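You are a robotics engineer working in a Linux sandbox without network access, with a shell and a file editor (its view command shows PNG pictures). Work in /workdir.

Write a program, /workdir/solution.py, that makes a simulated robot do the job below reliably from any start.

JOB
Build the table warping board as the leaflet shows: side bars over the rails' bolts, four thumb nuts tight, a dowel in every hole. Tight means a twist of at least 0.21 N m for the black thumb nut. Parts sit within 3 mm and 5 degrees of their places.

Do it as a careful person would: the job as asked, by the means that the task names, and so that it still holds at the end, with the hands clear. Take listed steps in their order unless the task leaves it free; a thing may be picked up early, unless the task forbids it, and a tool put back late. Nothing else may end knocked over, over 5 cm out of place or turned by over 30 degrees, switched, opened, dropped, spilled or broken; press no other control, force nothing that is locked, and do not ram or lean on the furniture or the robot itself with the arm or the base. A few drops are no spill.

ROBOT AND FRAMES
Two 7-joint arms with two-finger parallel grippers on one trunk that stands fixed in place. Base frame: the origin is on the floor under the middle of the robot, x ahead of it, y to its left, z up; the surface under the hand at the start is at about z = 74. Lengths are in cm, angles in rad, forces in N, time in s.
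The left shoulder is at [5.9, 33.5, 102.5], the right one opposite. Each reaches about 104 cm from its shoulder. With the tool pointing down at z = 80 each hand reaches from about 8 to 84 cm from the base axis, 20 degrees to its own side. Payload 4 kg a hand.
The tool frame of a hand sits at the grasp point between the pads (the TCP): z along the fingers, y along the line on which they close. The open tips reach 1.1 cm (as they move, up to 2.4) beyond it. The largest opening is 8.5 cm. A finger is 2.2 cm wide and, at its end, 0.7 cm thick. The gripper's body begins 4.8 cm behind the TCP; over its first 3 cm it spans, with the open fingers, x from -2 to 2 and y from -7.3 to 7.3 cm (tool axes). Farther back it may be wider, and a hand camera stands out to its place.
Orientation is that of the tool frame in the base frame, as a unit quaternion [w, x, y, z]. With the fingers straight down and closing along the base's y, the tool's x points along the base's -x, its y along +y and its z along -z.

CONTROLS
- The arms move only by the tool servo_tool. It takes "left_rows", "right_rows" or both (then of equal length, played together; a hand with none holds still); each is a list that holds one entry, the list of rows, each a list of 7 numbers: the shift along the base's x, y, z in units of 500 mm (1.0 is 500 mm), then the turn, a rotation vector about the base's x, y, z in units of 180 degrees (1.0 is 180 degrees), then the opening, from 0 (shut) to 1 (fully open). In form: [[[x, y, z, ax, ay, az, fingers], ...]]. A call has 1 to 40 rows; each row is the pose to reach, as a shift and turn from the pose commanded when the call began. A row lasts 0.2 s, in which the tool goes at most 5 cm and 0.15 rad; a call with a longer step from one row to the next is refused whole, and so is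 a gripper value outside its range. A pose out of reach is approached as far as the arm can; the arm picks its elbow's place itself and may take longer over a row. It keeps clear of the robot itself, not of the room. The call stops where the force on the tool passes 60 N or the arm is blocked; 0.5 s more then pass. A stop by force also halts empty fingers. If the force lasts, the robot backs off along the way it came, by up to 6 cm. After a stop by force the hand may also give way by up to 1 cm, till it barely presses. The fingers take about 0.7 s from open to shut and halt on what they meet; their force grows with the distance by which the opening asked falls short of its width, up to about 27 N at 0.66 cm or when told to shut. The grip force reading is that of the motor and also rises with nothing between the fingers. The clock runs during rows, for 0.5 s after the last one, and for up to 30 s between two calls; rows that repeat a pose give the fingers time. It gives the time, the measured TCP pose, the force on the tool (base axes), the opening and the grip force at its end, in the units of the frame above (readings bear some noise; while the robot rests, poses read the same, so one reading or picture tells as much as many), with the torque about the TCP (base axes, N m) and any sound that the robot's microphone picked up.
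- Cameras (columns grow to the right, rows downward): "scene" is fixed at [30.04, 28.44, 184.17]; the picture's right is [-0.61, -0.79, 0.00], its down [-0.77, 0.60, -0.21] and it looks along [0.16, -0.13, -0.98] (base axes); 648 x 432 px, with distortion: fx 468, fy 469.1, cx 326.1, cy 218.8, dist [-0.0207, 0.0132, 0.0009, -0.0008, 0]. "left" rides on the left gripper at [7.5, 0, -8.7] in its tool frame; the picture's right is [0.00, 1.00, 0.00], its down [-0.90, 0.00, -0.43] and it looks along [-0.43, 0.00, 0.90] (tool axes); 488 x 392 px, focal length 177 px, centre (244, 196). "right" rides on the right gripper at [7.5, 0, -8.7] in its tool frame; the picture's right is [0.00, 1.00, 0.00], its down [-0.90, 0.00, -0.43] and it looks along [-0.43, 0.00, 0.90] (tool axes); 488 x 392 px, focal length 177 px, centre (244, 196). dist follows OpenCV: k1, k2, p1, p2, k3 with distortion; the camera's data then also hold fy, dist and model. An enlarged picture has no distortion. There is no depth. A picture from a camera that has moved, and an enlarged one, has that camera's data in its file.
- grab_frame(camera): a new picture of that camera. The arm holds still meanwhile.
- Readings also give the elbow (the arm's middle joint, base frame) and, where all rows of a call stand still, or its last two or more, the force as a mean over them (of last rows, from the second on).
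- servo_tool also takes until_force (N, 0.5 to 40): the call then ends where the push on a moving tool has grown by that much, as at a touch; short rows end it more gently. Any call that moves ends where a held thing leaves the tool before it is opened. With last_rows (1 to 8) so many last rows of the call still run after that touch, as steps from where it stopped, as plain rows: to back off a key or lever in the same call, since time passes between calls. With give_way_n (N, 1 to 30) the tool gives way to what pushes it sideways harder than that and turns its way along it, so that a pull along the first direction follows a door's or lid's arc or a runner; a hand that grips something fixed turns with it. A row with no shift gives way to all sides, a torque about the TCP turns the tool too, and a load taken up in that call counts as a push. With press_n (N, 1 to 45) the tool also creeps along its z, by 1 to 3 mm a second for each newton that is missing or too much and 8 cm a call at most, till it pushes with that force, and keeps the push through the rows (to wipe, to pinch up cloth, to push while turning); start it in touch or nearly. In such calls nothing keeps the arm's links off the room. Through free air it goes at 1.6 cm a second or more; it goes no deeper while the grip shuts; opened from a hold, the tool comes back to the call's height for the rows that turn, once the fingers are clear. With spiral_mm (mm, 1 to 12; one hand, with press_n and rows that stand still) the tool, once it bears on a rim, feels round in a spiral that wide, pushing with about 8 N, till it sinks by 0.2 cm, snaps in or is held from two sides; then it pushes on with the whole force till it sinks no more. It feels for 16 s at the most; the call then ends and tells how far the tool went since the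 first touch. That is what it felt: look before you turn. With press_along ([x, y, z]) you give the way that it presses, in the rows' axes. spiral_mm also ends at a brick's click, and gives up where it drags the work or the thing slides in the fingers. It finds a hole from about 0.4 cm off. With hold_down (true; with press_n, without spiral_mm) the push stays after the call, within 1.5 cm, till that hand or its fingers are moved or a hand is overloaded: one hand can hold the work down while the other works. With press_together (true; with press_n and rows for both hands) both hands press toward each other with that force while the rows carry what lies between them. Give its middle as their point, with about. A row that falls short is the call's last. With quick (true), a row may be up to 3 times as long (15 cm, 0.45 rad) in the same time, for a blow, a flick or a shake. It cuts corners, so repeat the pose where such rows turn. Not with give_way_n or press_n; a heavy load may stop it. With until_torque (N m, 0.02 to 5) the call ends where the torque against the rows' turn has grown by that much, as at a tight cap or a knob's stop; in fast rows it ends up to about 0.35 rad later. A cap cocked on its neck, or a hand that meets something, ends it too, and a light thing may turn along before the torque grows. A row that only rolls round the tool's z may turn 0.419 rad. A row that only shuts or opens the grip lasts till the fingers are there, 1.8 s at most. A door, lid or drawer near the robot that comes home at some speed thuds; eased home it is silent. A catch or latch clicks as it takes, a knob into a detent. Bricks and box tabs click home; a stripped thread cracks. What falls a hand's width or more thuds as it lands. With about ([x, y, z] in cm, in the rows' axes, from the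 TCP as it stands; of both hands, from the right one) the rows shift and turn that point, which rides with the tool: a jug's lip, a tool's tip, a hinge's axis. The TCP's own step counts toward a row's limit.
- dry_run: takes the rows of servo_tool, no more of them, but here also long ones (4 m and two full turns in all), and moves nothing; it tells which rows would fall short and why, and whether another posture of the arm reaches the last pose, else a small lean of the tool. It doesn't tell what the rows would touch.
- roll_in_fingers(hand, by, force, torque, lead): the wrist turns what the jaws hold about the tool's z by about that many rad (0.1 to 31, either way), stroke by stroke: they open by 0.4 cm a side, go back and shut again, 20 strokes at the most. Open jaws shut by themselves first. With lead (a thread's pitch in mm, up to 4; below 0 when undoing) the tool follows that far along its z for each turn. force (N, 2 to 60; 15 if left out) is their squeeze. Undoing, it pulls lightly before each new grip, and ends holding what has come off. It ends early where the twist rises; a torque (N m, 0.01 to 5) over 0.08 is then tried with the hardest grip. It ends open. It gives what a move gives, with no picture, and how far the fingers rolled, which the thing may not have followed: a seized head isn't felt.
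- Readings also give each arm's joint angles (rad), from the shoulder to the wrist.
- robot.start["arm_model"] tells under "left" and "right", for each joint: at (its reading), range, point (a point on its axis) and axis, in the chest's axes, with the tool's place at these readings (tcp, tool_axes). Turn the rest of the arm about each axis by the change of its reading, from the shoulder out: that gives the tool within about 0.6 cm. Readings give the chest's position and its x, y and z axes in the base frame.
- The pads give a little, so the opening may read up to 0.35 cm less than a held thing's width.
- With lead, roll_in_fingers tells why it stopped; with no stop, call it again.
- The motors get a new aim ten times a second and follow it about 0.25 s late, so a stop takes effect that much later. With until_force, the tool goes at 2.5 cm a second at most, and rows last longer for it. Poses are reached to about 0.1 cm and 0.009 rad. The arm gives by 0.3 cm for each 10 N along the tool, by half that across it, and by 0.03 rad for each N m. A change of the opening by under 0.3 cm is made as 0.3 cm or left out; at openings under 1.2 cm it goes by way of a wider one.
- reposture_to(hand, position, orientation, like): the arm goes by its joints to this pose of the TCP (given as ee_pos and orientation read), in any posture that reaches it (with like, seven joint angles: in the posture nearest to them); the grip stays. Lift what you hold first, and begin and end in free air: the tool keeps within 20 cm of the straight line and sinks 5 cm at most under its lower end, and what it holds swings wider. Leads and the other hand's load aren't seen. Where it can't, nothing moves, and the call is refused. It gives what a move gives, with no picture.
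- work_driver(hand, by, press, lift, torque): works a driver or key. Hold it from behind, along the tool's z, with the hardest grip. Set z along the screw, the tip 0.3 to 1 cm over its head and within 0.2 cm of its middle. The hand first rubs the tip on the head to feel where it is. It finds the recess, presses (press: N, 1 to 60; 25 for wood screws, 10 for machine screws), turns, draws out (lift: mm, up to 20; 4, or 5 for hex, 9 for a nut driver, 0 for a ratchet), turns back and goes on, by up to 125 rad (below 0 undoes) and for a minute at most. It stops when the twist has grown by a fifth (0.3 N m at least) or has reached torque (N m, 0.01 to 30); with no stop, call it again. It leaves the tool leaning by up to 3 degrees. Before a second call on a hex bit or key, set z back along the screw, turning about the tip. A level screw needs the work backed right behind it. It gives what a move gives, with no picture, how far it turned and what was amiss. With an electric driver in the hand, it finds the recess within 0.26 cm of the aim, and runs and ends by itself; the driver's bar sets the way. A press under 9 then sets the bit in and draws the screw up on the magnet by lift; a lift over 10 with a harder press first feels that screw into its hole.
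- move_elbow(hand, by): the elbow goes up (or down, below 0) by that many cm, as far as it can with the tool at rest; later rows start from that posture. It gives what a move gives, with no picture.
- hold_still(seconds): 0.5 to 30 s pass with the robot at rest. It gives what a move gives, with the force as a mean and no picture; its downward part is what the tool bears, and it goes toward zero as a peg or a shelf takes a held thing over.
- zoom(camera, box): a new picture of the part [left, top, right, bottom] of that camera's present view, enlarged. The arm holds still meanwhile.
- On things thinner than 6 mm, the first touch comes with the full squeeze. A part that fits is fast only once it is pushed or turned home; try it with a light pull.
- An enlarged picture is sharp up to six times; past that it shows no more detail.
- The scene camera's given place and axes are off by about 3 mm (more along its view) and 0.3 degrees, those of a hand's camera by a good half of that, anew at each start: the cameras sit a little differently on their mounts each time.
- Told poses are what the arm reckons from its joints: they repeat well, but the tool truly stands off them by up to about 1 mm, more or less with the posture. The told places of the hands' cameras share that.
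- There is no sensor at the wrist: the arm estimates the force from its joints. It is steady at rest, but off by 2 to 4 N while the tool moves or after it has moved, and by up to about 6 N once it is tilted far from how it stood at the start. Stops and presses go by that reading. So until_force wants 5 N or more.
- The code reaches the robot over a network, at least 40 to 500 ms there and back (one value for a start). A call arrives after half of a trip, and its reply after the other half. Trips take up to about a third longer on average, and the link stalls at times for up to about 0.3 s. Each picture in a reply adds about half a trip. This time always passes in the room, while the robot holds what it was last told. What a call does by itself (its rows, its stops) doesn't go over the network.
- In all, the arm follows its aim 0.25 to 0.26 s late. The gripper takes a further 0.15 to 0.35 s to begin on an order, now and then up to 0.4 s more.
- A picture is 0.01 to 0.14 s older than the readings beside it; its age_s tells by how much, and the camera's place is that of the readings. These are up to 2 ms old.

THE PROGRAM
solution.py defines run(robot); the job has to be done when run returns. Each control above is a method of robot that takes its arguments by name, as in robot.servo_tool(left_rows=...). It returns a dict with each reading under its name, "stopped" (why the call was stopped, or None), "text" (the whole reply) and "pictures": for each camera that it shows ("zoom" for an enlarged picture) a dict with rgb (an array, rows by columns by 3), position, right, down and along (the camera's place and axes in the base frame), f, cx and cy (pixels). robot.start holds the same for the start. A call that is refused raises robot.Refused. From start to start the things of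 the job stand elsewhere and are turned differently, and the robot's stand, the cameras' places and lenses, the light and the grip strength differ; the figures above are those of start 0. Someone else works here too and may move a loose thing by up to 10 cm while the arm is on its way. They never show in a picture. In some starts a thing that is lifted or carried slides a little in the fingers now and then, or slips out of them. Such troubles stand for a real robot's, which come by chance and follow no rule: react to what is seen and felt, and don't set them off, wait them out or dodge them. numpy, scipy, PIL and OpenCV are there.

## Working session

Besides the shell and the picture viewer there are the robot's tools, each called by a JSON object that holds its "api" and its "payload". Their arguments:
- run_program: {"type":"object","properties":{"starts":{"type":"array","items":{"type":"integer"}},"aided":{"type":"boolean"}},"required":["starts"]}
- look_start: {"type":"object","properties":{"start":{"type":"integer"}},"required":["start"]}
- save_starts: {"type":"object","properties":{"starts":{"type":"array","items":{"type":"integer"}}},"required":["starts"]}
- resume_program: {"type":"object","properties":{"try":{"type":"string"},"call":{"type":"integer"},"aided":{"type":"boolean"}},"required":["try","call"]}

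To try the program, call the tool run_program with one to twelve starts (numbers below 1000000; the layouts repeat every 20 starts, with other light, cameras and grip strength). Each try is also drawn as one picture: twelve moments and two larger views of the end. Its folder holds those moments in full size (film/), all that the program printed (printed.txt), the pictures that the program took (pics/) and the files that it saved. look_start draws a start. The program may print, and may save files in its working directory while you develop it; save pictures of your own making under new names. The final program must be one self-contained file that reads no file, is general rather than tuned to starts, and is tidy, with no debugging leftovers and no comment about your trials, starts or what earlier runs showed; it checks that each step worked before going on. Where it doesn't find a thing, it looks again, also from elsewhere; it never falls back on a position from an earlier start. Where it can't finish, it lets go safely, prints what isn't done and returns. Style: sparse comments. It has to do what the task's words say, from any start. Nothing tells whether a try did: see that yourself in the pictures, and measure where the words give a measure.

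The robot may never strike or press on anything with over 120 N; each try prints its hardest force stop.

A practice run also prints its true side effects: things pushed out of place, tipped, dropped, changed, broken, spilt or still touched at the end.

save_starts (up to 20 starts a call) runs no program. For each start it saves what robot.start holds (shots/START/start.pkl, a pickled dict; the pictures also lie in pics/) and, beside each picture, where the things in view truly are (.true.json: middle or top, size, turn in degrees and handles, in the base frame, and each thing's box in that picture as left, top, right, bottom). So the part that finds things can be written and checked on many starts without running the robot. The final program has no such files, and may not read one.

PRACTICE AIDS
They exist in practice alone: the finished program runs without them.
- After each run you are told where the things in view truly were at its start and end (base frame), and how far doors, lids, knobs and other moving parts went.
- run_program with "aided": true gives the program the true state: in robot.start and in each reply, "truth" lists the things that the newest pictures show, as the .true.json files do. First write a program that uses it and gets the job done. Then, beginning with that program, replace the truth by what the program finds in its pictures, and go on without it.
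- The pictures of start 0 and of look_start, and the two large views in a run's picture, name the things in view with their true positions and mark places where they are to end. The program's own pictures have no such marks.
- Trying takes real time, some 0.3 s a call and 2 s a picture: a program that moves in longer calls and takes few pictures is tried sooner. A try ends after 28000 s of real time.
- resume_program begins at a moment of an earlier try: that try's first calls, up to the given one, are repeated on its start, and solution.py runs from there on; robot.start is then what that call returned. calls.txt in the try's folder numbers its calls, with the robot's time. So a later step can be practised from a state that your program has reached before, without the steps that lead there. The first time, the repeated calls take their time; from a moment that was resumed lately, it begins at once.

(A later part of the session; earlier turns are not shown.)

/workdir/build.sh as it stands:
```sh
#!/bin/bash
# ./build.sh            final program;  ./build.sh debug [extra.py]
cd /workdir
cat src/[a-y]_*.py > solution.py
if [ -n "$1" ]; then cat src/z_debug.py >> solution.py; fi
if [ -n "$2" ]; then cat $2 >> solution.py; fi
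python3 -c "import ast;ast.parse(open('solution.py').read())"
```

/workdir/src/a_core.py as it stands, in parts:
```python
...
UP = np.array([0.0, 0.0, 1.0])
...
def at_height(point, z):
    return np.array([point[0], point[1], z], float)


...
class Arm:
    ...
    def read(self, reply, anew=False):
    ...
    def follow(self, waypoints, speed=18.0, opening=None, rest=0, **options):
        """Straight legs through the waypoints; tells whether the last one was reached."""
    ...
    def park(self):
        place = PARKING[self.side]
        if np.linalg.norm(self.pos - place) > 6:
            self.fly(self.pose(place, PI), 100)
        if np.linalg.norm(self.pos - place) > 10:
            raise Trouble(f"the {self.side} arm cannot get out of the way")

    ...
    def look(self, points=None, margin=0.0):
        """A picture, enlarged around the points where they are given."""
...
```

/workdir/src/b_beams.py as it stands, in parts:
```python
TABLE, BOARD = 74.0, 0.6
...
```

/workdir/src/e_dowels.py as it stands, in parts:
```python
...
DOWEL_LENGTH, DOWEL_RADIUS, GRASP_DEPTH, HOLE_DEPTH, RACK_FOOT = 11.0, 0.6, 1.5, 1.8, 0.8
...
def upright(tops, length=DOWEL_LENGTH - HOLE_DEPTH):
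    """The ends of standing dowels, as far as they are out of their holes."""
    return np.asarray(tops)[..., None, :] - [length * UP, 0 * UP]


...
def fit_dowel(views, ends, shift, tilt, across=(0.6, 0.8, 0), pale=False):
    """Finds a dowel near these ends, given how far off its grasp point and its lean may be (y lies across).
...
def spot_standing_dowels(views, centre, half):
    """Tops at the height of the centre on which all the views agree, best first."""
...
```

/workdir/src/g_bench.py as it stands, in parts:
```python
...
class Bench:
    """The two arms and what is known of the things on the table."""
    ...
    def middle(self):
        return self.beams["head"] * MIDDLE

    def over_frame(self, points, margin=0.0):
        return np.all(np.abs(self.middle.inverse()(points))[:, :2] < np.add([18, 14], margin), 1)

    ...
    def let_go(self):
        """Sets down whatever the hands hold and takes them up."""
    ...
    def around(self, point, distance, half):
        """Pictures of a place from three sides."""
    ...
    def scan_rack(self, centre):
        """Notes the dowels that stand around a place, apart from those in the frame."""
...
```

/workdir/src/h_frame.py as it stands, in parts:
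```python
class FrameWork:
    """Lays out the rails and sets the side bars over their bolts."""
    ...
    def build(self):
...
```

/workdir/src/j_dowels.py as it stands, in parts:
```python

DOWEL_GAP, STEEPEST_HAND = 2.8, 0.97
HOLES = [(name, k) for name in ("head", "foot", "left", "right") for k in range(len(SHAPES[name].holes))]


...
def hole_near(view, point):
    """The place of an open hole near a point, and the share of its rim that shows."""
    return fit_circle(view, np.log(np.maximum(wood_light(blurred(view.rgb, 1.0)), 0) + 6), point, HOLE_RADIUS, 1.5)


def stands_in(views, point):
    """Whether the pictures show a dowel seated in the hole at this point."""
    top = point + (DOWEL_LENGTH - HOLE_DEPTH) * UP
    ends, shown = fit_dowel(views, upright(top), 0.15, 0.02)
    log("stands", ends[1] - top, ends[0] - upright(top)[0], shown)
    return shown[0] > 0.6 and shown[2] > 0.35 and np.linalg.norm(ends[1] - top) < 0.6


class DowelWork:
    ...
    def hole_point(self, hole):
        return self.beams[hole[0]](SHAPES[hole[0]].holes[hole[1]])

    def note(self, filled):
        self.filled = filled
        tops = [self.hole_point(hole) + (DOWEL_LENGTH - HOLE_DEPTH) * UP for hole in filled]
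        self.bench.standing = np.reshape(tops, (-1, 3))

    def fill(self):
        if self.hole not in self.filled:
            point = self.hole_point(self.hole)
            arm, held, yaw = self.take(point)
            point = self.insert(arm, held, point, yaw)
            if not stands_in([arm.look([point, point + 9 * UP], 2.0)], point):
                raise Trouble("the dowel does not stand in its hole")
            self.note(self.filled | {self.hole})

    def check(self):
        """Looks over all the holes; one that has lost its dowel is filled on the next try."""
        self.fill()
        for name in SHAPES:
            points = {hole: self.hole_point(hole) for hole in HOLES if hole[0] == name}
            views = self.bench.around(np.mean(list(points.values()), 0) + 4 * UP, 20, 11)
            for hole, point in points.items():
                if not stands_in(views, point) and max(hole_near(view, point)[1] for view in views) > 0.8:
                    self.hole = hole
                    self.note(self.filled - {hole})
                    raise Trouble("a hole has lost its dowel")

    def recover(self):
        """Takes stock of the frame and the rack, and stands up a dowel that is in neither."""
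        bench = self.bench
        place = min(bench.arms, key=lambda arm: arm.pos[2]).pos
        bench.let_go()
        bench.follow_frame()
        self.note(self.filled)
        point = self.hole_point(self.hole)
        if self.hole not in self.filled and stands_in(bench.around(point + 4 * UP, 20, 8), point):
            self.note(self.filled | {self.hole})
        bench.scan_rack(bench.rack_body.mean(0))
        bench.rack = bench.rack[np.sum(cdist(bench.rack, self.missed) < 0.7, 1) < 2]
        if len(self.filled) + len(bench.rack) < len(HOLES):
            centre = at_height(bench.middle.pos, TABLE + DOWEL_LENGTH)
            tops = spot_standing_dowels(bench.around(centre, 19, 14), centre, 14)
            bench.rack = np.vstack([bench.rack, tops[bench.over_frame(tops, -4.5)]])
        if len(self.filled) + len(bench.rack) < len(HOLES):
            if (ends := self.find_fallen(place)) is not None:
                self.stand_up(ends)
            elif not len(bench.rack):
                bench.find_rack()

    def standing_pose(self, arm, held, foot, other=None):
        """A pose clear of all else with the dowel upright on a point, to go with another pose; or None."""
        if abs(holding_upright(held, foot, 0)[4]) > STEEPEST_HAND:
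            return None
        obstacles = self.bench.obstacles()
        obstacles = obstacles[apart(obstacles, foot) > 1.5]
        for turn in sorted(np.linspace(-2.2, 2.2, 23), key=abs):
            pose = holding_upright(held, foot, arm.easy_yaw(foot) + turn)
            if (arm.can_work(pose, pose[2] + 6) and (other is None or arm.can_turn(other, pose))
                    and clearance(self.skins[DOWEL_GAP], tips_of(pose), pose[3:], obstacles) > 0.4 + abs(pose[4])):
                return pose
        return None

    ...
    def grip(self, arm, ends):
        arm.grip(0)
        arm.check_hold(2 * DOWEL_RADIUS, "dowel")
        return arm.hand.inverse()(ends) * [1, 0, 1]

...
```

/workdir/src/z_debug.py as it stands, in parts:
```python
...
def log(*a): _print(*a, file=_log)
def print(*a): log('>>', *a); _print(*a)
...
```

```bash
cd /workdir; for s in 17 0 4 7; do echo "== $s"; ./ev 032_start$s; done; for s in 17 0 4; do ./lg 032_start$s | grep -E '^(stands|follow)' | tail -n 16 | cut -c1-100; echo; done
```

```text
== 17
!the thumb nut has moved;unwound [-0.13  0.07 -0.12  1.55  0.01  1.52  0.01];DROP 1 22;!the load is not in the fingers;to stand right 1.9 [50.31  0.78 76.81  2.78  0.65  0.  ] [43.5;set down -0.1537165257589379;DROP 1 3;unwound [-0.02  0.07 -0.01  1.55  0.    1.52  0.01];!the hole is not where it was;to lie left 2.8 [44.58 19.02 76.59  3.41  0.    0.  ] [41.64 2;set down -0.0511649537150447;to stand right 2.8 [45.99 19.3  76.65  5.19  0.78  0.  ] [41.1;set down -0.027006258958692797;DROP 3 5;unwound [-0.06  0.06 -0.04  1.56  0.    1.52  0.01];!the load is not in the fingers;to stand left 2.8 [44.11 33.63 77.55  1.59  0.3   0.  ] [43.54;set down -0.1459062570748415;DROP 2 25;!the load is not in the fingers;unwound [ 0.05  0.06  0.07  1.56 -0.01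  1.52  0.03];to stand right 2.8 [49.71 -7.48 79.92  5.06  0.5   0.  ] [41.6;set down 0.03185667070403042;!the load is not in the fingers;to lie left 2.8 [44.26 28.98 76.65  3.79  0.    0.  ] [41.65 2;set down -0.006683142121389096;to stand right 2.8 [45.17 19.9  76.65  5.19  0.78  0.  ] [41.1;!the right hand did not get where it should (stopped in;DROP 11 18;!the load is not in the fingers;unwound [ 0.1   0.06  0.12  1.56 -0.    1.52  0.03];to lie right 2.8 [42.1   3.01 78.79  4.87  0.5   0.  ] [45.08 ;set down 0.15989622085290023;to stand right 2.8 [44.   22.01 76.65  5.19  0.78  0.  ] [41.1;set down -0.04698211752473469;unwound [-0.06  0.07 -0.04  1.55  0.    1.52  0.02];DROP 3 5;!the load is not in the fingers;to lie left 2.8 [44.95 18.41 76.62  3.82  0.    0.  ] [41.64 2;set down -0.06668537902065452;to stand right 2.8 [45.65 19.08 76.63  5.19  0.78  0.  ] [41.1;set down -0.01047192879582326;unwound [-0.17  0.07 -0.16  1.55  0.01  1.52  0.01];DROP 2 5;!the load is not in the fingers;to lie left 2.8 [41.87 16.51 76.74  1.42  0.3   0.  ] [41.62 2;set down 0.32489642501501237;to stand right 2.8 [44.96 19.99 76.63  5.19  0.78  0.  ] [41.1;set down -0.02365121956310645;unwound [-0.02  0.07 -0.01  1.55  0.    1.52  0.02];DROP 2 5;!the load is not in the fingers;to stand left 2.8 [40.47 11.47 78.66  4.47  0.3   0.  ] [44.12;set down 0.10424486267369559;DROP 8 18;!the load is not in the fingers;to stand right 2.8 [40.86 -3.34 76.79  5.27  0.65  0.  ] [41.1;set down -0.00798072217227741;unwound [ 0.01  0.06  0.04  1.56 -0.01  1.52  0.02];DROP 1 18;!the load is not in the fingers;to stand right 2.8 [ 69.36 -14.73  76.56   4.94   0.78   0.  ];!the load is not in the fingers;to lie left 2.8 [49.02 15.05 76.59  2.84  0.    0.  ] [42.03 2;set down 1.1240968491186294;to stand right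 2.8 [45.74 18.7  76.54  5.16  0.9   0.  ] [41.3;set down -0.008433541921249343;unwound [ 0.02  0.06  0.04  1.56 -0.    1.52  0.03];
== 0
plan left 3.4 [ 44.32 -22.41  77.12] [180.    34.38   0.  ] 0.;DROP 5 14;!the load is not in the fingers;to stand right 2.8 [37.11 -0.21 79.8   2.19  0.78  0.  ] [46.3;set down -0.026997412329606618;DROP 2 4;!the load is not in the fingers;to stand left 2.8 [46.6  10.94 76.62  1.02  0.78  0.  ] [47.99;set down -0.039023506044443934;!the load is not in the fingers;to stand right 2.8 [48.91 13.88 76.65  4.94  0.78  0.  ] [45.6;set down 0.015456671298849756;
== 4
spiral -0.03364276159462065;spiral 0.48763124242101696;spiral -0.26236875757898304;DROP 11 14;unwound [ 0.09  0.06  0.12  1.56 -0.01  1.52  0.03];!a load could not be brought along its way;to lie left 2.8 [41.7  33.91 76.73  4.83  0.3   0.  ] [44.19 1;set down -0.03209275879324025;to stand right 2.8 [47.92  8.59 76.62  5.21  0.78  0.  ] [44.1;set down -0.03797299396528331;DROP 12 14;unwound [-0.04  0.06 -0.03  1.56  0.    1.52  0.02];!the load is not in the fingers;to stand left 2.8 [43.5  27.9  80.14  4.54  0.5   0.  ] [46.6 ;set down 0.06285672383957319;DROP 10 20;unwound [ 0.04  0.06  0.06  1.56 -0.    1.52  0.02];DROP 17 28;!the load is not in the fingers;to stand left 2.8 [42.33  3.12 76.62  4.12  0.78  0.  ] [45.9 ;set down 0.02012742206423468;DROP 11 22;!the load is not in the fingers;to stand left 2.8 [51.3   4.63 76.71  4.71  0.65  0.  ] [45.6 ;set down 0.003027454739154223;DROP 1 6;!the load is not in the fingers;to stand left 2.8 [47.47 17.86 76.72  4.24  0.65  0.  ] [45.61;set down 0.018760853931880206;
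== 7
spiral 0.034702203554331845;DROP 12 15;!the load is not in the fingers;11 !the dowel has moved;>> Not done: the dowels (the dowel has moved).;
stands [-0.03 -0.34 -0.26] [ 0.07  0.06 -0.25] [0.21 0.57 0.11]
follow 1 [43.08 23.55 73.99] -91.43 0.8
stands [-0.12 -0.26 -0.31] [ 0.07  0.13 -0.3 ] [0.21 0.58 0.11]
stands [-0.03 -0.04  0.04] [0.07 0.06 0.04] [1.   0.31 0.96]
stands [-0.11  0.08  0.17] [-0.1   0.06  0.17] [0.96 0.4  0.82]
stands [-0.09  0.09  0.12] [-0.08  0.16  0.12] [0.98 0.34 0.81]
stands [-0.08  0.1   0.11] [-0.03  0.15  0.11] [0.93 0.21 0.75]
stands [0.12 0.04 0.22] [0.17 0.04 0.22] [0.96 0.75 0.86]
stands [0.07 0.02 0.18] [0.08 0.   0.18] [0.98 0.5  0.94]
stands [0.04 0.02 0.18] [0.04 0.01 0.18] [0.94 0.45 0.83]
stands [0.   0.   0.22] [-0.03 -0.02  0.22] [0.93 0.47 0.82]
stands [-0.08  0.01 -0.17] [ 0.08 -0.01 -0.16] [0.89 0.6  0.72]
stands [-0.15  0.02  0.16] [-0.15  0.12  0.16] [0.97 0.38 0.81]
stands [-0.13  0.02  0.14] [-0.08  0.05  0.14] [0.92 0.55 0.78]
stands [-0.09  0.02  0.26] [-0.02  0.03  0.26] [0.87 0.43 0.74]
stands [ 0.01 -0.04  0.12] [ 0.05 -0.02  0.13] [0.96 0.39 0.83]

stands [-0.01 -0.02  0.  ] [0.09 0.1  0.01] [1.   0.52 0.97]
stands [-0.02 -0.07  0.02] [0.09 0.05 0.03] [1.   0.33 0.95]
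stands [-0.05 -0.06  0.03] [0.08 0.06 0.03] [0.94 0.54 0.97]
stands [-0.04 -0.04  0.04] [0.09 0.08 0.04] [0.97 0.47 0.97]
stands [-0.   -0.01  0.2 ] [-0.   -0.01  0.2 ] [0.94 0.35 0.74]
stands [-0.01  0.05  0.11] [-0.    0.06  0.11] [0.96 0.4  0.74]
stands [-0.01  0.07  0.19] [0.03 0.13 0.19] [0.94 0.32 0.79]
stands [-0.02  0.06  0.26] [-0.03  0.08  0.26] [0.99 0.63 0.92]
stands [-0.05  0.06  0.26] [-0.06  0.06  0.26] [0.99 0.47 0.82]
stands [-0.1   0.05  0.32] [-0.13  0.06  0.32] [0.98 0.5  0.92]
stands [-0.15  0.03  0.27] [-0.21  0.03  0.27] [0.92 0.49 0.9 ]
stands [0.19 0.06 0.49] [0.22 0.04 0.49] [0.86 0.27 0.88]
stands [0.1  0.07 0.44] [0.13 0.06 0.44] [0.97 0.29 0.89]
stands [0.08 0.08 0.26] [0.06 0.11 0.26] [0.97 0.4  0.85]
stands [0.01 0.07 0.31] [-0.02  0.09  0.31] [0.96 0.58 0.79]
stands [-0.04  0.09  0.24] [-0.06  0.1   0.24] [0.92 0.39 0.84]

stands [-0.05 -0.    0.18] [0.07 0.14 0.18] [1.   0.43 0.96]
stands [-0.   -0.02  0.12] [0.14 0.12 0.12] [1.   0.39 0.71]
stands [-0.04 -0.03  0.11] [0.12 0.11 0.11] [1.   0.42 0.92]
stands [0.01 0.   0.18] [0.15 0.12 0.18] [1.   0.43 0.94]
stands [-0.07  0.03  0.28] [-0.07 -0.02  0.28] [0.95 0.45 0.85]
stands [-0.06  0.08  0.06] [-0.08  0.06  0.06] [0.98 0.45 0.75]
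stands [-0.08  0.09  0.12] [0.   0.12 0.12] [0.95 0.27 0.83]
stands [ 0.15 -0.02  0.29] [ 0.17 -0.06  0.29] [0.95 0.88 0.93]
stands [ 0.1  -0.    0.25] [ 0.1  -0.06  0.25] [0.96 0.55 0.85]
stands [0.06 0.01 0.26] [ 0.04 -0.05  0.26] [0.96 0.53 0.82]
stands [0.05 0.03 0.07] [-0.01 -0.06  0.07] [0.94 0.51 0.87]
stands [-0.08 -0.02  0.27] [-0.04 -0.06  0.27] [0.95 0.42 0.75]
stands [-0.13 -0.    0.25] [-0.09 -0.03  0.25] [0.96 0.57 0.82]
stands [-0.16  0.05  0.15] [-0.17  0.02  0.15] [0.96 0.51 0.93]
stands [-0.21  0.04  0.26] [-0.25  0.01  0.26] [0.89 0.57 0.85]
stands [ 0.04 -0.04  0.22] [ 0.04 -0.08  0.22] [0.94 0.42 0.84]
```

```bash
cd /workdir; f=runs/032_start17*/log.txt; n=$(grep -n 'did not get where' $f | head -1 | cut -d: -f1); sed -n "$((n-22)),$((n+3))p" $f | cut -c1-260; echo; n=$(grep -n 'hole is not where' $f | head -1 | cut -d: -f1); sed -n "$((n-22)),$((n))p" $f | cut -c1-260
```

```text
  [2374] l [41.64 23.95 91.14] [165.2   0.2   0.1] F [-2.6  0.2 -0.1] M [-0.01, -0.24, -0.11] w 8.51 j [ 0.1  0.3 -0.2  2.   0.1  0.9 -0. ]
  view 288 call 994
  [2376] l [32.12 19.2  91.18] [164.9   0.3  -0. ] F [0.3 0.6 1.4] M [-0.06, 0.3, -0.08] w 8.51 j [ 0.3  0.2 -0.2  2.2  0.1  0.8 -0.3]
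  view 289 call 996
  [2379] l [35.78 32.69 91.14] [164.9   0.1   0.1] F [-3.8 -0.7  0.1] M [0.15, -0.29, -0.14] w 8.51 j [-0.1  0.2 -0.1  2.2  0.   0.8  0.2]
  view 290 call 998
fallen [45.81 18.66 74.61] [40.77 28.43 74.77] [1. 1. 1.]
to stand right 2.8 [45.17 19.9  76.65  5.19  0.78  0.  ] [41.18 24.27 83.58  5.94 -0.81  0.  ]
  [2383] l [ 31.91  59.99 107.99] [179.8   0.1   0.1] F [-0.5 -2.5  0.3] M [0.43, -0.09, -0.29] w 8.51 j [-0.5  0.2  0.3  1.6 -0.1  1.4  0.9]
  [2388] r [42.07  1.96 95.28] [265.2  32.5   0. ] F [0.3 0.4 1.5] M [-0.13, 0.23, 0.21] w 2.81 j [ 0.4  0.4 -0.1  1.9 -0.7  0.7  1.5]
  [2392] r [45.15 19.95 79.1 ] [297.6  45.1   0.2] F [2.  1.  1.7] M [-0.18, 0.3, 0.47] w 2.77 j [ 0.4  1.1 -0.3  1.3 -0.7  0.8  1.9]
  view 291 call 1002
lies [ 0.02 -0.03 -0.23] [ 0.04 -0.02 -0.15] [1. 1. 1.]
  [2393] r [45.18 19.92 78.16] [297.6  44.9   0.2] F [1.1 0.1 0.8] M [-0.02, 0.32, 0.44] w 2.81 j [ 0.4  1.1 -0.3  1.3 -0.7  0.8  2. ]
  [2395] r [45.21 19.91 76.48] [297.5  44.9   0.1] F [2.2 1.5 1.3] M [-0.32, 0.42, 0.7] w 2.81 j [ 0.4  1.1 -0.3  1.3 -0.7  0.8  2. ]
at fallen -0.07214916537211025
  [2397] r [45.2  19.91 76.47] [297.5  44.9   0.1] F [2.2 1.6 1.4] M [-0.35, 0.42, 0.71] w 1.19 j [ 0.4  1.1 -0.3  1.3 -0.7  0.8  2. ]
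  [2398] r [45.21 19.9  78.03] [297.5  44.8   0.2] F [0.8 0.5 0.6] M [-0.21, 0.32, 0.26] w 1.19 j [ 0.4  1.1 -0.3  1.3 -0.7  0.8  2. ]
carry 28 [82.4, 83.5, 86.6, 86.6, 86.6, 85.8, 85.4, 85.2, 84.9, 83.9, 82.9, 83.1, 83.5, 83.9, 84.3, 84.6, 85.0, 85.3, 85.5, 85.8, 86.0, 86.1, 86.2, 86.2, 86.2, 86.2, 86.2, 86.2]
  [2400] r [45.17 19.9  82.33] [297.5  44.9   0.1] F [1.8 0.2 0.1] M [-0.01, 0.46, 0.3] w 1.19 j [ 0.4  1.  -0.3  1.3 -0.7  0.9  1.9]
  [2406] r [41.25 24.22 86.25] [340.2 -46.1   0. ] F [0.5 0.2 0.3] M [0.13, 0.11, -0.12] w 0.99 j [1.5 1.1 0.5 0.9 0.4 1.2 1.3]
  [2407] r [41.21 24.27 86.02] [340.3 -46.2  -0.3] F [-0.1 -0.7  1.9] M [0.28, 0.22, 0.14] w 0.0 j [1.5 1.1 0.5 0.9 0.4 1.2 1.3] stopped in row 1 (right hand): the held thing left the tool; the commanded pose is now the measured one
TROUBLE the right hand did not get where it should (stopped in row 1 (right hand): the held thing left the tool; the commanded pose is now the measured one)
  [2408] r [41.16 24.3  90.49] [340.4 -46.   -0.3] F [ 0.7 -0.3  1.1] M [0.31, 0.17, -0.15] w 0.0 j [1.5 1.1 0.5 0.9 0.4 1.3 1.4]
  [2414] r [ 36.26 -23.65 105.55] [229.3 -14.1   0.2] F [-0.3 -0.8  0.5] M [0.2, 0.03, 0.08] w 0.0 j [ 1.1  0.2  0.8  1.7 -0.   1.5  0.6]
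  [2416] r [ 34.05 -44.97 108.03] [179.9  -0.   -0.2] F [ 0.2  0.8 -0.5] M [-0.04, 0.32, 0.17] w 0.0 j [ 0.8 -0.1  1.2  1.8  0.1  1.4  0.3]

  [1720] l [42.66 26.43 87.22] [169.   0.   0.] F [-2.2 -1.4  0.1] M [0.2, -0.24, -0.41] w 1.19 j [ 0.3  0.4  0.1  2.  -0.1  0.7  0.1]
carry 4 [86.6, 86.6, 86.6, 86.6]
  [1721] l [42.72 26.41 86.61] [169.   0.   0.] F [-3.6 -1.7  1.9] M [0.24, -0.46, -0.21] w 1.19 j [ 0.3  0.4  0.1  2.  -0.1  0.7  0.1]
FORCED DROP 1 3
  [1722] l [43.16 27.85 86.63] [174.8   0.    0.1] F [-2.7 -3.3  0.9] M [0.52, -0.2, -0.31] w 1.19 j [ 0.2  0.4  0.1  2.  -0.1  0.7  0. ]
  [1723] l [44.   30.66 86.65] [186.1  -0.    0.1] F [-4.7 -1.5  0.6] M [0.45, -0.56, -0.3] w 2.15 j [ 0.2  0.4  0.2  2.  -0.1  0.7 -0. ]
  [1724] l [43.92 30.7  86.64] [186.1   0.    0. ] F [-3.8 -1.3  0.2] M [0.37, -0.39, -0.24] w 1.19 j [ 0.2  0.4  0.2  2.  -0.1  0.7 -0. ]
  view 155 call 600
in hand [-2.71  0.07 -1.75] [ 0.06  0.07 -1.39] [0.93 0.34 0.3 ]
carry 5 [85.0, 85.2, 86.6, 86.6, 86.6]
  [1726] l [44.27 30.66 85.81] [185.8   0.7   0.5] F [-0.6 -1.4 16.1] M [-0.01, -0.2, -0.15] w 1.32 j [ 0.2  0.4  0.2  2.  -0.1  0.7 -0. ]
  [1728] l [ 39.66  33.52 111.25] [189.8  -0.8  -0.5] F [-0.7 -0.6  0. ] M [0.14, 0.1, -0.09] w 1.16 j [ 0.2  0.1  0.2  1.6 -0.   1.5 -0.1]
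  [1730] l [ 39.61  33.51 111.74] [189.6  -0.8  -0.5] F [-1.6 -1.1  1.3] M [0.14, -0.03, -0.2] w 1.16 j [ 0.2  0.1  0.2  1.6 -0.   1.5 -0.1]
  [1730] l [ 39.97  33.43 111.97] [186.4   0.   -0.2] F [-4.1 -1.3 -0.4] M [0.15, -0.38, -0.29] w 1.16 j [ 0.2  0.1  0.2  1.6 -0.   1.5 -0.1]
  [1732] l [ 40.03  33.47 112.  ] [180.2  -0.1  -0.2] F [-2.4 -0.1  1.7] M [-0.07, -0.22, -0.25] w 1.16 j [-0.   0.1 -0.   1.6  0.   1.5  0. ]
unwound [-0.02  0.07 -0.01  1.55  0.    1.52  0.01]
carry 5 [85.0, 86.4, 86.6, 86.6, 86.6]
  [1738] l [40.19 33.41 85.43] [180.2   0.3  -0.1] F [-1.  -1.4 13. ] M [0.21, -0.1, -0.17] w 1.16 j [-0.   0.4 -0.   2.1  0.   0.6  0. ]
  [1740] l [44.22 37.54 86.6 ] [185.9  14.6   0.4] F [-4.  -4.7 -0.3] M [-0.07, -0.3, -0.1] w 1.19 j [-0.1  0.3 -0.   2.2 -0.   0.3  0.1]
  [1741] l [44.32 37.64 86.93] [186.   14.7   0.4] F [-4.1 -4.6 -0.4] M [0.07, -0.47, -0.06] w 1.19 j [-0.1  0.3 -0.   2.2 -0.   0.4  0.1]
  view 156 call 609
hole [-0.76 -0.57  0.  ] 0.25
TROUBLE the hole is not where it was
```

```bash
cd /workdir; cp -r src bak/src_032; python3 - <<'E'
import re
p='src/j_dowels.py'; s=open(p).read()
s=s.replace('''def stands_in(views, point):
    """Whether the pictures show a dowel seated in the hole at this point."""
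    top = point + (DOWEL_LENGTH - HOLE_DEPTH) * UP
    ends, shown = fit_dowel(views, upright(top), 0.15, 0.02)
    log("stands", ends[1] - top, ends[0] - upright(top)[0], shown)
    return shown[0] > 0.6 and shown[2] > 0.35 and np.linalg.norm(ends[1] - top) < 0.6
''','''def stands_at(views, top):
    """Whether the pictures show an upright dowel with its top at this point."""
    ends, shown = fit_dowel(views, upright(top), 0.15, 0.02)
    log("stands", ends[1] - top, ends[0] - upright(top)[0], shown)
    return shown[0] > 0.6 and shown[2] > 0.35 and np.linalg.norm(ends[1] - top) < 0.6
''')
s=s.replace('''DOWEL_GAP, STEEPEST_HAND = 2.8, 0.97
''','''DOWEL_GAP, STEEPEST_HAND = 2.8, 0.97
HOLE_TO_TOP = (DOWEL_LENGTH - HOLE_DEPTH) * UP
''')
s=s.replace('''self.hole_point(hole) + (DOWEL_LENGTH - HOLE_DEPTH) * UP for''','''self.hole_point(hole) + HOLE_TO_TOP for''')
s=s.replace('''if not stands_in([arm.look([point, point + 9 * UP], 2.0)], point):''','''if not stands_at([arm.look([point, point + HOLE_TO_TOP], 2.0)], point + HOLE_TO_TOP):''')
s=s.replace('''                if not stands_in(views, point) and max(hole_near(view, point)[1] for view in views) > 0.8:''','''                if not stands_at(views, point + HOLE_TO_TOP) and max(hole_near(view, point)[1] for view in views) > 0.8:''')
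old=s[s.index("        if self.hole not in self.filled and stands_in("):s.index("        if len(self.filled) + len(bench.rack) < len(HOLES):\n            if (ends")]
new='''        if self.hole not in self.filled and stands_at(bench.around(point + 4 * UP, 20, 8), point + HOLE_TO_TOP):
            self.note(self.filled | {self.hole})
        bench.scan_rack(bench.rack_body.mean(0))
        bench.rack = self.worth_trying(bench.rack)
        if len(self.filled) + len(bench.rack) < len(HOLES):
            centre = at_height(bench.middle.pos, TABLE + DOWEL_LENGTH)
            views = bench.around(centre, 19, 14)
            tops = self.worth_trying(spot_standing_dowels(views, centre, 14))
            tops = [top for top in tops[bench.over_frame(tops, -4.5)] if stands_at(views, top)]
            bench.rack = np.vstack([bench.rack, *tops])
'''
s=s.replace(old,new)
s=s.replace('''    def standing_pose(self,''','''    def worth_trying(self, tops):
        return tops[np.sum(cdist(tops, self.missed) < 0.7, 1) < 2]

    def standing_pose(self,''')
open(p,'w').write(s)
E
cat > tmp/t13.py <<'E'

# forced beam drops, frame only
_rng = np.random.default_rng()
_carry = Bench.carry
_count = [0]
def _drop_carry(self, arm, load, routes, skip=None):
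    if not skip or _rng.random() > 0.5 or _count[0] > 4:
        return _carry(self, arm, load, routes, skip)
    f = arm.follow
    done = [False]
    def g(poses, **k):
        if len(poses) < 3 or done[0]: return f(poses, **k)
        done[0] = True; _count[0] += 1
        n = _rng.integers(1, len(poses) - 1)
        log('FORCED DROP', skip, n, len(poses))
        f(poses[:n], **k); f(poses[n:n + 3], opening=5.0, **k)
        arm.follow([arm.aim + [0, 0, 3, 0, 0, 0]]); arm.grip(0)
        return False
    arm.follow = g
    try: _carry(self, arm, load, routes, skip)
    finally: del arm.follow
Bench.carry = _drop_carry
def run(robot):
    bench = Bench(robot)
    try:
        FrameWork(bench).build()
        print("frame done")
    except Trouble as t:
        print("Not done", t)
    bench.let_go(); bench.left.park(); bench.left.look()
E
./build.sh d tmp/t13.py
```

```text
(no output)
```

{"api": "run_program", "payload": {"starts": [1,2,3,5,6,9,10,19], "aided": true}}

```text
start 1: the program ran to its end; ended at 279 s after 151 calls; force stops 0; side effects: none; picture: runs/033_start1/film.png
truly, at the start (base frame, cm): head rail middle [49.5, 9.5, 75.7], turned -102.0 degrees; foot rail middle [40.9, 36.2, 76.3], turned 3.0 degrees; side bar middle [40.6, 43.2, 75.8], turned -87.0 degrees; side bar middle [46.4, 51.6, 75.8], turned 84.0 degrees; birch dowel middle [39.5, -15.7, 80.3], turned -90.0 degrees; birch dowel middle [39.5, -20.2, 80.3], turned -90.0 degrees; birch dowel middle [39.5, -24.7, 80.3], turned -90.0 degrees; birch dowel middle [39.5, -29.2, 80.3], turned -90.0 degrees; birch dowel middle [44.0, -15.7, 80.3], turned -90.0 degrees; birch dowel middle [44.0, -20.2, 80.3], turned -90.0 degrees; birch dowel middle [44.0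, -24.7, 80.3], turned -90.0 degrees; birch dowel middle [44.0, -29.2, 80.3], turned -90.0 degrees; birch dowel middle [48.5, -15.7, 80.3], turned -90.0 degrees; birch dowel middle [48.5, -20.2, 80.3], turned -90.0 degrees; birch dowel middle [48.5, -24.7, 80.3], turned -90.0 degrees; birch dowel middle [48.5, -29.2, 80.3], turned -90.0 degrees
truly, at the end (base frame, cm): head rail middle [49.6, 10.0, 75.7], turned -90.0 degrees; foot rail middle [25.6, 10.1, 75.7], turned -90.0 degrees; side bar middle [37.7, -5.9, 75.2], turned -90.0 degrees; side bar middle [37.6, 26.1, 75.2], turned 90.0 degrees; birch dowel middle [39.5, -15.7, 80.3], turned -90.0 degrees; birch dowel middle [39.5, -20.2, 80.3], turned -90.0 degrees; birch dowel middle [39.5, -24.7, 80.3], turned -90.0 degrees; birch dowel middle [39.5, -29.2, 80.3], turned -90.0 degrees; birch dowel middle [44.0, -15.7, 80.3], turned -90.0 degrees; birch dowel middle [44.0, -20.2, 80.3], turned -90.0 degrees; birch dowel middle [44.0, -24.7, 80.3], turned -90.0 degrees; birch dowel middle [44.0, -29.2, 80.3], turned -90.0 degrees; birch dowel middle [48.5, -15.7, 80.3], turned -90.0 degrees; birch dowel middle [48.5, -20.2, 80.3], turned -90.0 degrees; birch dowel middle [48.5, -24.7, 80.3], turned -90.0 degrees; birch dowel middle [48.5, -29.2, 80.3], turned -90.0 degrees
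frame done

start 2: the program ran to its end; ended at 217 s after 138 calls; force stops 0; side effects: none; picture: runs/033_start2/film.png
truly, at the start (base frame, cm): head rail middle [49.5, 16.9, 75.7], turned -94.0 degrees; foot rail middle [40.3, 45.5, 76.3], turned 8.0 degrees; side bar middle [39.3, 52.5, 75.8], turned -82.0 degrees; side bar middle [38.4, 59.4, 75.8], turned -82.0 degrees; birch dowel middle [39.5, -5.7, 80.3], turned -90.0 degrees; birch dowel middle [39.5, -10.2, 80.3], turned -90.0 degrees; birch dowel middle [39.5, -14.7, 80.3], turned -90.0 degrees; birch dowel middle [39.5, -19.2, 80.3], turned -90.0 degrees; birch dowel middle [44.0, -5.7, 80.3], turned -90.0 degrees; birch dowel middle [44.0, -10.2, 80.3], turned -90.0 degrees; birch dowel middle [44.0, -14.7, 80.3], turned -90.0 degrees; birch dowel middle [44.0, -19.2, 80.3], turned -90.0 degrees; birch dowel middle [48.5, -5.7, 80.3], turned -90.0 degrees; birch dowel middle [48.5, -10.2, 80.3], turned -90.0 degrees; birch dowel middle [48.5, -14.7, 80.3], turned -90.0 degrees; birch dowel middle [48.5, -19.2, 80.3], turned -90.0 degrees
truly, at the end (base frame, cm): head rail middle [55.1, 19.9, 75.7], turned -90.0 degrees; foot rail middle [31.1, 19.9, 75.7], turned -90.0 degrees; side bar middle [43.2, 3.9, 75.2], turned -90.0 degrees; side bar middle [43.0, 35.9, 75.2], turned -90.0 degrees; birch dowel middle [39.5, -5.7, 80.3], turned -90.0 degrees; birch dowel middle [39.5, -10.2, 80.3], turned -90.0 degrees; birch dowel middle [39.5, -14.7, 80.3], turned -90.0 degrees; birch dowel middle [39.5, -19.2, 80.3], turned -90.0 degrees; birch dowel middle [44.0, -5.7, 80.3], turned -90.0 degrees; birch dowel middle [44.0, -10.2, 80.3], turned -90.0 degrees; birch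 dowel middle [44.0, -14.7, 80.3], turned -90.0 degrees; birch dowel middle [44.0, -19.2, 80.3], turned -90.0 degrees; birch dowel middle [48.5, -5.7, 80.3], turned -90.0 degrees; birch dowel middle [48.5, -10.2, 80.3], turned -90.0 degrees; birch dowel middle [48.5, -14.7, 80.3], turned -90.0 degrees; birch dowel middle [48.5, -19.2, 80.3], turned -90.0 degrees
frame done

start 3: the program ran to its end; ended at 475 s after 282 calls; force stops 0; side effects: none; picture: runs/033_start3/film.png
truly, at the start (base frame, cm): head rail middle [57.4, 15.7, 75.7], turned -108.0 degrees; foot rail middle [46.7, 40.6, 76.3], turned 3.0 degrees; side bar middle [46.3, 47.6, 75.8], turned -87.0 degrees; side bar middle [47.0, 56.8, 75.8], turned -77.0 degrees; birch dowel middle [44.6, -10.0, 80.3], turned -90.0 degrees; birch dowel middle [44.6, -14.5, 80.3], turned -90.0 degrees; birch dowel middle [44.6, -19.0, 80.3], turned -90.0 degrees; birch dowel middle [44.6, -23.5, 80.3], turned -90.0 degrees; birch dowel middle [49.1, -10.0, 80.3], turned -90.0 degrees; birch dowel middle [49.1, -14.5, 80.3], turned -90.0 degrees; birch dowel middle [49.1, -19.0, 80.3], turned -90.0 degrees; birch dowel middle [49.1, -23.5, 80.3], turned -90.0 degrees; birch dowel middle [53.6, -10.0, 80.3], turned -90.0 degrees; birch dowel middle [53.6, -14.5, 80.3], turned -90.0 degrees; birch dowel middle [53.6, -19.0, 80.3], turned -90.0 degrees; birch dowel middle [53.6, -23.5, 80.3], turned -90.0 degrees
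truly, at the end (base frame, cm): head rail middle [57.5, 15.5, 75.7], turned -90.0 degrees; foot rail middle [33.6, 15.4, 75.7], turned -90.0 degrees; side bar middle [41.4, 9.3, 76.7], turned -88.0 degrees; side bar middle [47.0, 56.8, 75.8], turned -77.0 degrees; birch dowel middle [44.6, -10.0, 80.3], turned -90.0 degrees; birch dowel middle [44.6, -14.5, 80.3], turned -90.0 degrees; birch dowel middle [44.6, -19.0, 80.3], turned -90.0 degrees; birch dowel middle [44.6, -23.5, 80.3], turned -90.0 degrees; birch dowel middle [49.1, -10.0, 80.3], turned -90.0 degrees; birch dowel middle [49.1, -14.5, 80.3], turned -90.0 degrees; birch dowel middle [49.1, -19.0, 80.3], turned -90.0 degrees; birch dowel middle [49.1, -23.5, 80.3], turned -90.0 degrees; birch dowel middle [53.6, -10.0, 80.3], turned -90.0 degrees; birch dowel middle [53.6, -14.5, 80.3], turned -90.0 degrees; birch dowel middle [53.6, -19.0, 80.3], turned -90.0 degrees; birch dowel middle [53.6, -23.5, 80.3], turned -90.0 degrees
Not done the side bar is nowhere to be seen

start 5: the program ran to its end; ended at 377 s after 222 calls; force stops 0; side effects: none; picture: runs/033_start5/film.png
truly, at the start (base frame, cm): head rail middle [50.3, 19.8, 75.7], turned -83.0 degrees; foot rail middle [42.4, 48.9, 76.3], turned -4.0 degrees; side bar middle [42.9, 55.9, 75.8], turned -94.0 degrees; side bar middle [43.3, 62.9, 75.8], turned -94.0 degrees; birch dowel middle [39.5, -5.7, 80.3], turned -90.0 degrees; birch dowel middle [39.5, -10.2, 80.3], turned -90.0 degrees; birch dowel middle [39.5, -14.7, 80.3], turned -90.0 degrees; birch dowel middle [39.5, -19.2, 80.3], turned -90.0 degrees; birch dowel middle [44.0, -5.7, 80.3], turned -90.0 degrees; birch dowel middle [44.0, -10.2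, 80.3], turned -90.0 degrees; birch dowel middle [44.0, -14.7, 80.3], turned -90.0 degrees; birch dowel middle [44.0, -19.2, 80.3], turned -90.0 degrees; birch dowel middle [48.5, -5.7, 80.3], turned -90.0 degrees; birch dowel middle [48.5, -10.2, 80.3], turned -90.0 degrees; birch dowel middle [48.5, -14.7, 80.3], turned -90.0 degrees; birch dowel middle [48.5, -19.2, 80.3], turned -90.0 degrees
truly, at the end (base frame, cm): head rail middle [53.5, 20.9, 75.7], turned -94.0 degrees; foot rail middle [29.6, 22.5, 75.7], turned -94.0 degrees; side bar middle [40.5, 5.8, 75.2], turned -94.0 degrees; side bar middle [42.6, 37.7, 75.2], turned -94.0 degrees; birch dowel middle [39.5, -5.7, 80.3], turned -90.0 degrees; birch dowel middle [39.5, -10.2, 80.3], turned -90.0 degrees; birch dowel middle [39.5, -14.7, 80.3], turned -90.0 degrees; birch dowel middle [39.5, -19.2, 80.3], turned -90.0 degrees; birch dowel middle [44.0, -5.7, 80.3], turned -90.0 degrees; birch dowel middle [44.0, -10.2, 80.3], turned -90.0 degrees; birch dowel middle [44.0, -14.7, 80.3], turned -90.0 degrees; birch dowel middle [44.0, -19.2, 80.3], turned -90.0 degrees; birch dowel middle [48.5, -5.7, 80.3], turned -90.0 degrees; birch dowel middle [48.5, -10.2, 80.3], turned -90.0 degrees; birch dowel middle [48.5, -14.7, 80.3], turned -90.0 degrees; birch dowel middle [48.5, -19.2, 80.3], turned -90.0 degrees
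frame done

start 6: the program ran to its end; ended at 405 s after 251 calls; force stops 0; side effects: none; picture: runs/033_start6/film.png
truly, at the start (base frame, cm): head rail middle [54.9, 7.1, 75.7], turned -84.0 degrees; foot rail middle [45.8, 36.0, 76.3], turned 2.0 degrees; side bar middle [45.5, 43.1, 75.8], turned -88.0 degrees; side bar middle [45.3, 50.1, 75.8], turned -88.0 degrees; birch dowel middle [44.5, -15.7, 80.3], turned -90.0 degrees; birch dowel middle [44.5, -20.2, 80.3], turned -90.0 degrees; birch dowel middle [44.5, -24.7, 80.3], turned -90.0 degrees; birch dowel middle [44.5, -29.2, 80.3], turned -90.0 degrees; birch dowel middle [49.0, -15.7, 80.3], turned -90.0 degrees; birch dowel middle [49.0, -20.2, 80.3], turned -90.0 degrees; birch dowel middle [49.0, -24.7, 80.3], turned -90.0 degrees; birch dowel middle [49.0, -29.2, 80.3], turned -90.0 degrees; birch dowel middle [53.5, -15.7, 80.3], turned -90.0 degrees; birch dowel middle [53.5, -20.2, 80.3], turned -90.0 degrees; birch dowel middle [53.5, -24.7, 80.3], turned -90.0 degrees; birch dowel middle [53.5, -29.2, 80.3], turned -90.0 degrees
truly, at the end (base frame, cm): head rail middle [53.9, 9.0, 75.7], turned -90.0 degrees; foot rail middle [29.9, 8.9, 75.7], turned -90.0 degrees; side bar middle [41.9, -7.1, 75.2], turned -90.0 degrees; side bar middle [41.9, 24.9, 75.2], turned -90.0 degrees; birch dowel middle [44.5, -15.7, 80.3], turned -90.0 degrees; birch dowel middle [44.5, -20.2, 80.3], turned -90.0 degrees; birch dowel middle [44.5, -24.7, 80.3], turned -90.0 degrees; birch dowel middle [44.5, -29.2, 80.3], turned -90.0 degrees; birch dowel middle [49.0, -15.7, 80.3], turned -90.0 degrees; birch dowel middle [49.0, -20.2, 80.3], turned -90.0 degrees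; birch dowel middle [49.0, -24.7, 80.3], turned -90.0 degrees; birch dowel middle [49.0, -29.2, 80.3], turned -90.0 degrees; birch dowel middle [53.5, -15.7, 80.3], turned -90.0 degrees; birch dowel middle [53.5, -20.2, 80.3], turned -90.0 degrees; birch dowel middle [53.5, -24.7, 80.3], turned -90.0 degrees; birch dowel middle [53.5, -29.2, 80.3], turned -90.0 degrees
frame done

start 9: the program ran to its end; ended at 348 s after 216 calls; force stops 0; side effects: none; picture: runs/033_start9/film.png
truly, at the start (base frame, cm): head rail middle [59.5, 11.0, 75.7], turned -115.0 degrees; foot rail middle [48.0, 41.3, 76.3], turned -3.0 degrees; side bar middle [48.3, 48.3, 75.8], turned -93.0 degrees; side bar middle [48.7, 55.3, 75.8], turned -93.0 degrees; birch dowel middle [49.5, -10.7, 80.3], turned -90.0 degrees; birch dowel middle [49.5, -15.2, 80.3], turned -90.0 degrees; birch dowel middle [49.5, -19.7, 80.3], turned -90.0 degrees; birch dowel middle [49.5, -24.2, 80.3], turned -90.0 degrees; birch dowel middle [54.0, -10.7, 80.3], turned -90.0 degrees; birch dowel middle [54.0, -15.2, 80.3], turned -90.0 degrees; birch dowel middle [54.0, -19.7, 80.3], turned -90.0 degrees; birch dowel middle [54.0, -24.2, 80.3], turned -90.0 degrees; birch dowel middle [58.5, -10.7, 80.3], turned -90.0 degrees; birch dowel middle [58.5, -15.2, 80.3], turned -90.0 degrees; birch dowel middle [58.5, -19.7, 80.3], turned -90.0 degrees; birch dowel middle [58.5, -24.2, 80.3], turned -90.0 degrees
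truly, at the end (base frame, cm): head rail middle [58.0, 14.0, 75.7], turned -90.0 degrees; foot rail middle [34.0, 13.8, 75.7], turned -90.0 degrees; side bar middle [46.1, -2.1, 75.2], turned -90.0 degrees; side bar middle [45.9, 30.0, 75.2], turned -90.0 degrees; birch dowel middle [49.5, -10.7, 80.3], turned -90.0 degrees; birch dowel middle [49.5, -15.2, 80.3], turned -90.0 degrees; birch dowel middle [49.5, -19.7, 80.3], turned -90.0 degrees; birch dowel middle [49.5, -24.2, 80.3], turned -90.0 degrees; birch dowel middle [54.0, -10.7, 80.3], turned -90.0 degrees; birch dowel middle [54.0, -15.2, 80.3], turned -90.0 degrees; birch dowel middle [54.0, -19.7, 80.3], turned -90.0 degrees; birch dowel middle [54.0, -24.2, 80.3], turned -90.0 degrees; birch dowel middle [58.5, -10.7, 80.3], turned -90.0 degrees; birch dowel middle [58.5, -15.2, 80.3], turned -90.0 degrees; birch dowel middle [58.5, -19.7, 80.3], turned -90.0 degrees; birch dowel middle [58.5, -24.2, 80.3], turned -90.0 degrees
frame done

start 10: the program ran to its end; ended at 258 s after 153 calls; force stops 0; side effects: none; picture: runs/033_start10/film.png
truly, at the start (base frame, cm): head rail middle [50.3, 15.7, 75.7], turned -86.0 degrees; foot rail middle [42.2, 42.0, 76.3], turned 5.0 degrees; side bar middle [41.5, 49.0, 75.8], turned -85.0 degrees; side bar middle [40.1, 59.0, 75.8], turned 89.0 degrees; birch dowel middle [39.5, -10.7, 80.3], turned -90.0 degrees; birch dowel middle [39.5, -15.2, 80.3], turned -90.0 degrees; birch dowel middle [39.5, -19.7, 80.3], turned -90.0 degrees; birch dowel middle [39.5, -24.2, 80.3], turned -90.0 degrees; birch dowel middle [44.0, -10.7, 80.3], turned -90.0 degrees; birch dowel middle [44.0, -15.2, 80.3], turned -90.0 degrees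; birch dowel middle [44.0, -19.7, 80.3], turned -90.0 degrees; birch dowel middle [44.0, -24.2, 80.3], turned -90.0 degrees; birch dowel middle [48.5, -10.7, 80.3], turned -90.0 degrees; birch dowel middle [48.5, -15.2, 80.3], turned -90.0 degrees; birch dowel middle [48.5, -19.7, 80.3], turned -90.0 degrees; birch dowel middle [48.5, -24.2, 80.3], turned -90.0 degrees
truly, at the end (base frame, cm): head rail middle [50.3, 15.7, 75.7], turned -86.0 degrees; foot rail middle [26.3, 14.1, 75.7], turned -86.0 degrees; side bar middle [39.3, -1.0, 75.2], turned -86.0 degrees; side bar middle [37.3, 30.8, 75.2], turned 94.0 degrees; birch dowel middle [39.5, -10.7, 80.3], turned -90.0 degrees; birch dowel middle [39.5, -15.2, 80.3], turned -90.0 degrees; birch dowel middle [39.5, -19.7, 80.3], turned -90.0 degrees; birch dowel middle [39.5, -24.2, 80.3], turned -90.0 degrees; birch dowel middle [44.0, -10.7, 80.3], turned -90.0 degrees; birch dowel middle [44.0, -15.2, 80.3], turned -90.0 degrees; birch dowel middle [44.0, -19.7, 80.3], turned -90.0 degrees; birch dowel middle [44.0, -24.2, 80.3], turned -90.0 degrees; birch dowel middle [48.5, -10.7, 80.3], turned -90.0 degrees; birch dowel middle [48.5, -15.2, 80.3], turned -90.0 degrees; birch dowel middle [48.5, -19.7, 80.3], turned -90.0 degrees; birch dowel middle [48.5, -24.2, 80.3], turned -90.0 degrees
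frame done

start 19: the program ran to its end; ended at 266 s after 139 calls; force stops 0; side effects: none; picture: runs/033_start19/film.png
truly, at the start (base frame, cm): head rail middle [48.2, 20.1, 75.7], turned 88.0 degrees; foot rail middle [46.4, 46.1, 76.3], turned 178.0 degrees; side bar middle [45.4, 53.9, 75.8], turned -90.0 degrees; side bar middle [40.0, 63.4, 75.8], turned 87.0 degrees; birch dowel middle [39.5, -5.7, 80.3], turned -90.0 degrees; birch dowel middle [39.5, -10.2, 80.3], turned -90.0 degrees; birch dowel middle [39.5, -14.7, 80.3], turned -90.0 degrees; birch dowel middle [39.5, -19.2, 80.3], turned -90.0 degrees; birch dowel middle [44.0, -5.7, 80.3], turned -90.0 degrees; birch dowel middle [44.0, -10.2, 80.3], turned -90.0 degrees; birch dowel middle [44.0, -14.7, 80.3], turned -90.0 degrees; birch dowel middle [44.0, -19.2, 80.3], turned -90.0 degrees; birch dowel middle [48.5, -5.7, 80.3], turned -90.0 degrees; birch dowel middle [48.5, -10.2, 80.3], turned -90.0 degrees; birch dowel middle [48.5, -14.7, 80.3], turned -90.0 degrees; birch dowel middle [48.5, -19.2, 80.3], turned -90.0 degrees
truly, at the end (base frame, cm): head rail middle [54.4, 21.0, 75.7], turned -90.0 degrees; foot rail middle [30.4, 21.0, 75.7], turned -90.0 degrees; side bar middle [42.5, 5.0, 75.2], turned -90.0 degrees; side bar middle [42.4, 37.0, 75.2], turned 90.0 degrees; birch dowel middle [39.5, -5.7, 80.3], turned -90.0 degrees; birch dowel middle [39.5, -10.2, 80.3], turned -90.0 degrees; birch dowel middle [39.5, -14.7, 80.3], turned -90.0 degrees; birch dowel middle [39.5, -19.2, 80.3], turned -90.0 degrees; birch dowel middle [44.0, -5.7, 80.3], turned -90.0 degrees; birch dowel middle [44.0, -10.2, 80.3], turned -90.0 degrees; birch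 dowel middle [44.0, -14.7, 80.3], turned -90.0 degrees; birch dowel middle [44.0, -19.2, 80.3], turned -90.0 degrees; birch dowel middle [48.5, -5.7, 80.3], turned -90.0 degrees; birch dowel middle [48.5, -10.2, 80.3], turned -90.0 degrees; birch dowel middle [48.5, -14.7, 80.3], turned -90.0 degrees; birch dowel middle [48.5, -19.2, 80.3], turned -90.0 degrees
frame done
```

```bash
cd /workdir; for s in 1 2 3 5 6 9 10 19; do echo "== $s"; ./ev 033_start$s/; done; ./lg 033_start3/ | grep -v '^carry\|^settled' | tail -n 42 | cut -c1-170
```

```text
== 1

== 2

== 3

== 5

== 6

== 9

== 10

== 19
grep: /workdir/runs/033_start1/calls.txt/log.txt: Not a directory
grep: /workdir/runs/033_start2/calls.txt/log.txt: Not a directory
grep: /workdir/runs/033_start3/calls.txt/log.txt: Not a directory
grep: /workdir/runs/033_start5/calls.txt/log.txt: Not a directory
grep: /workdir/runs/033_start6/calls.txt/log.txt: Not a directory
grep: /workdir/runs/033_start9/calls.txt/log.txt: Not a directory
grep: /workdir/runs/033_start10/calls.txt/log.txt: Not a directory
grep: /workdir/runs/033_start19/calls.txt/log.txt: Not a directory
grep: /workdir/runs/033_start3/calls.txt/log.txt: Not a directory
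```

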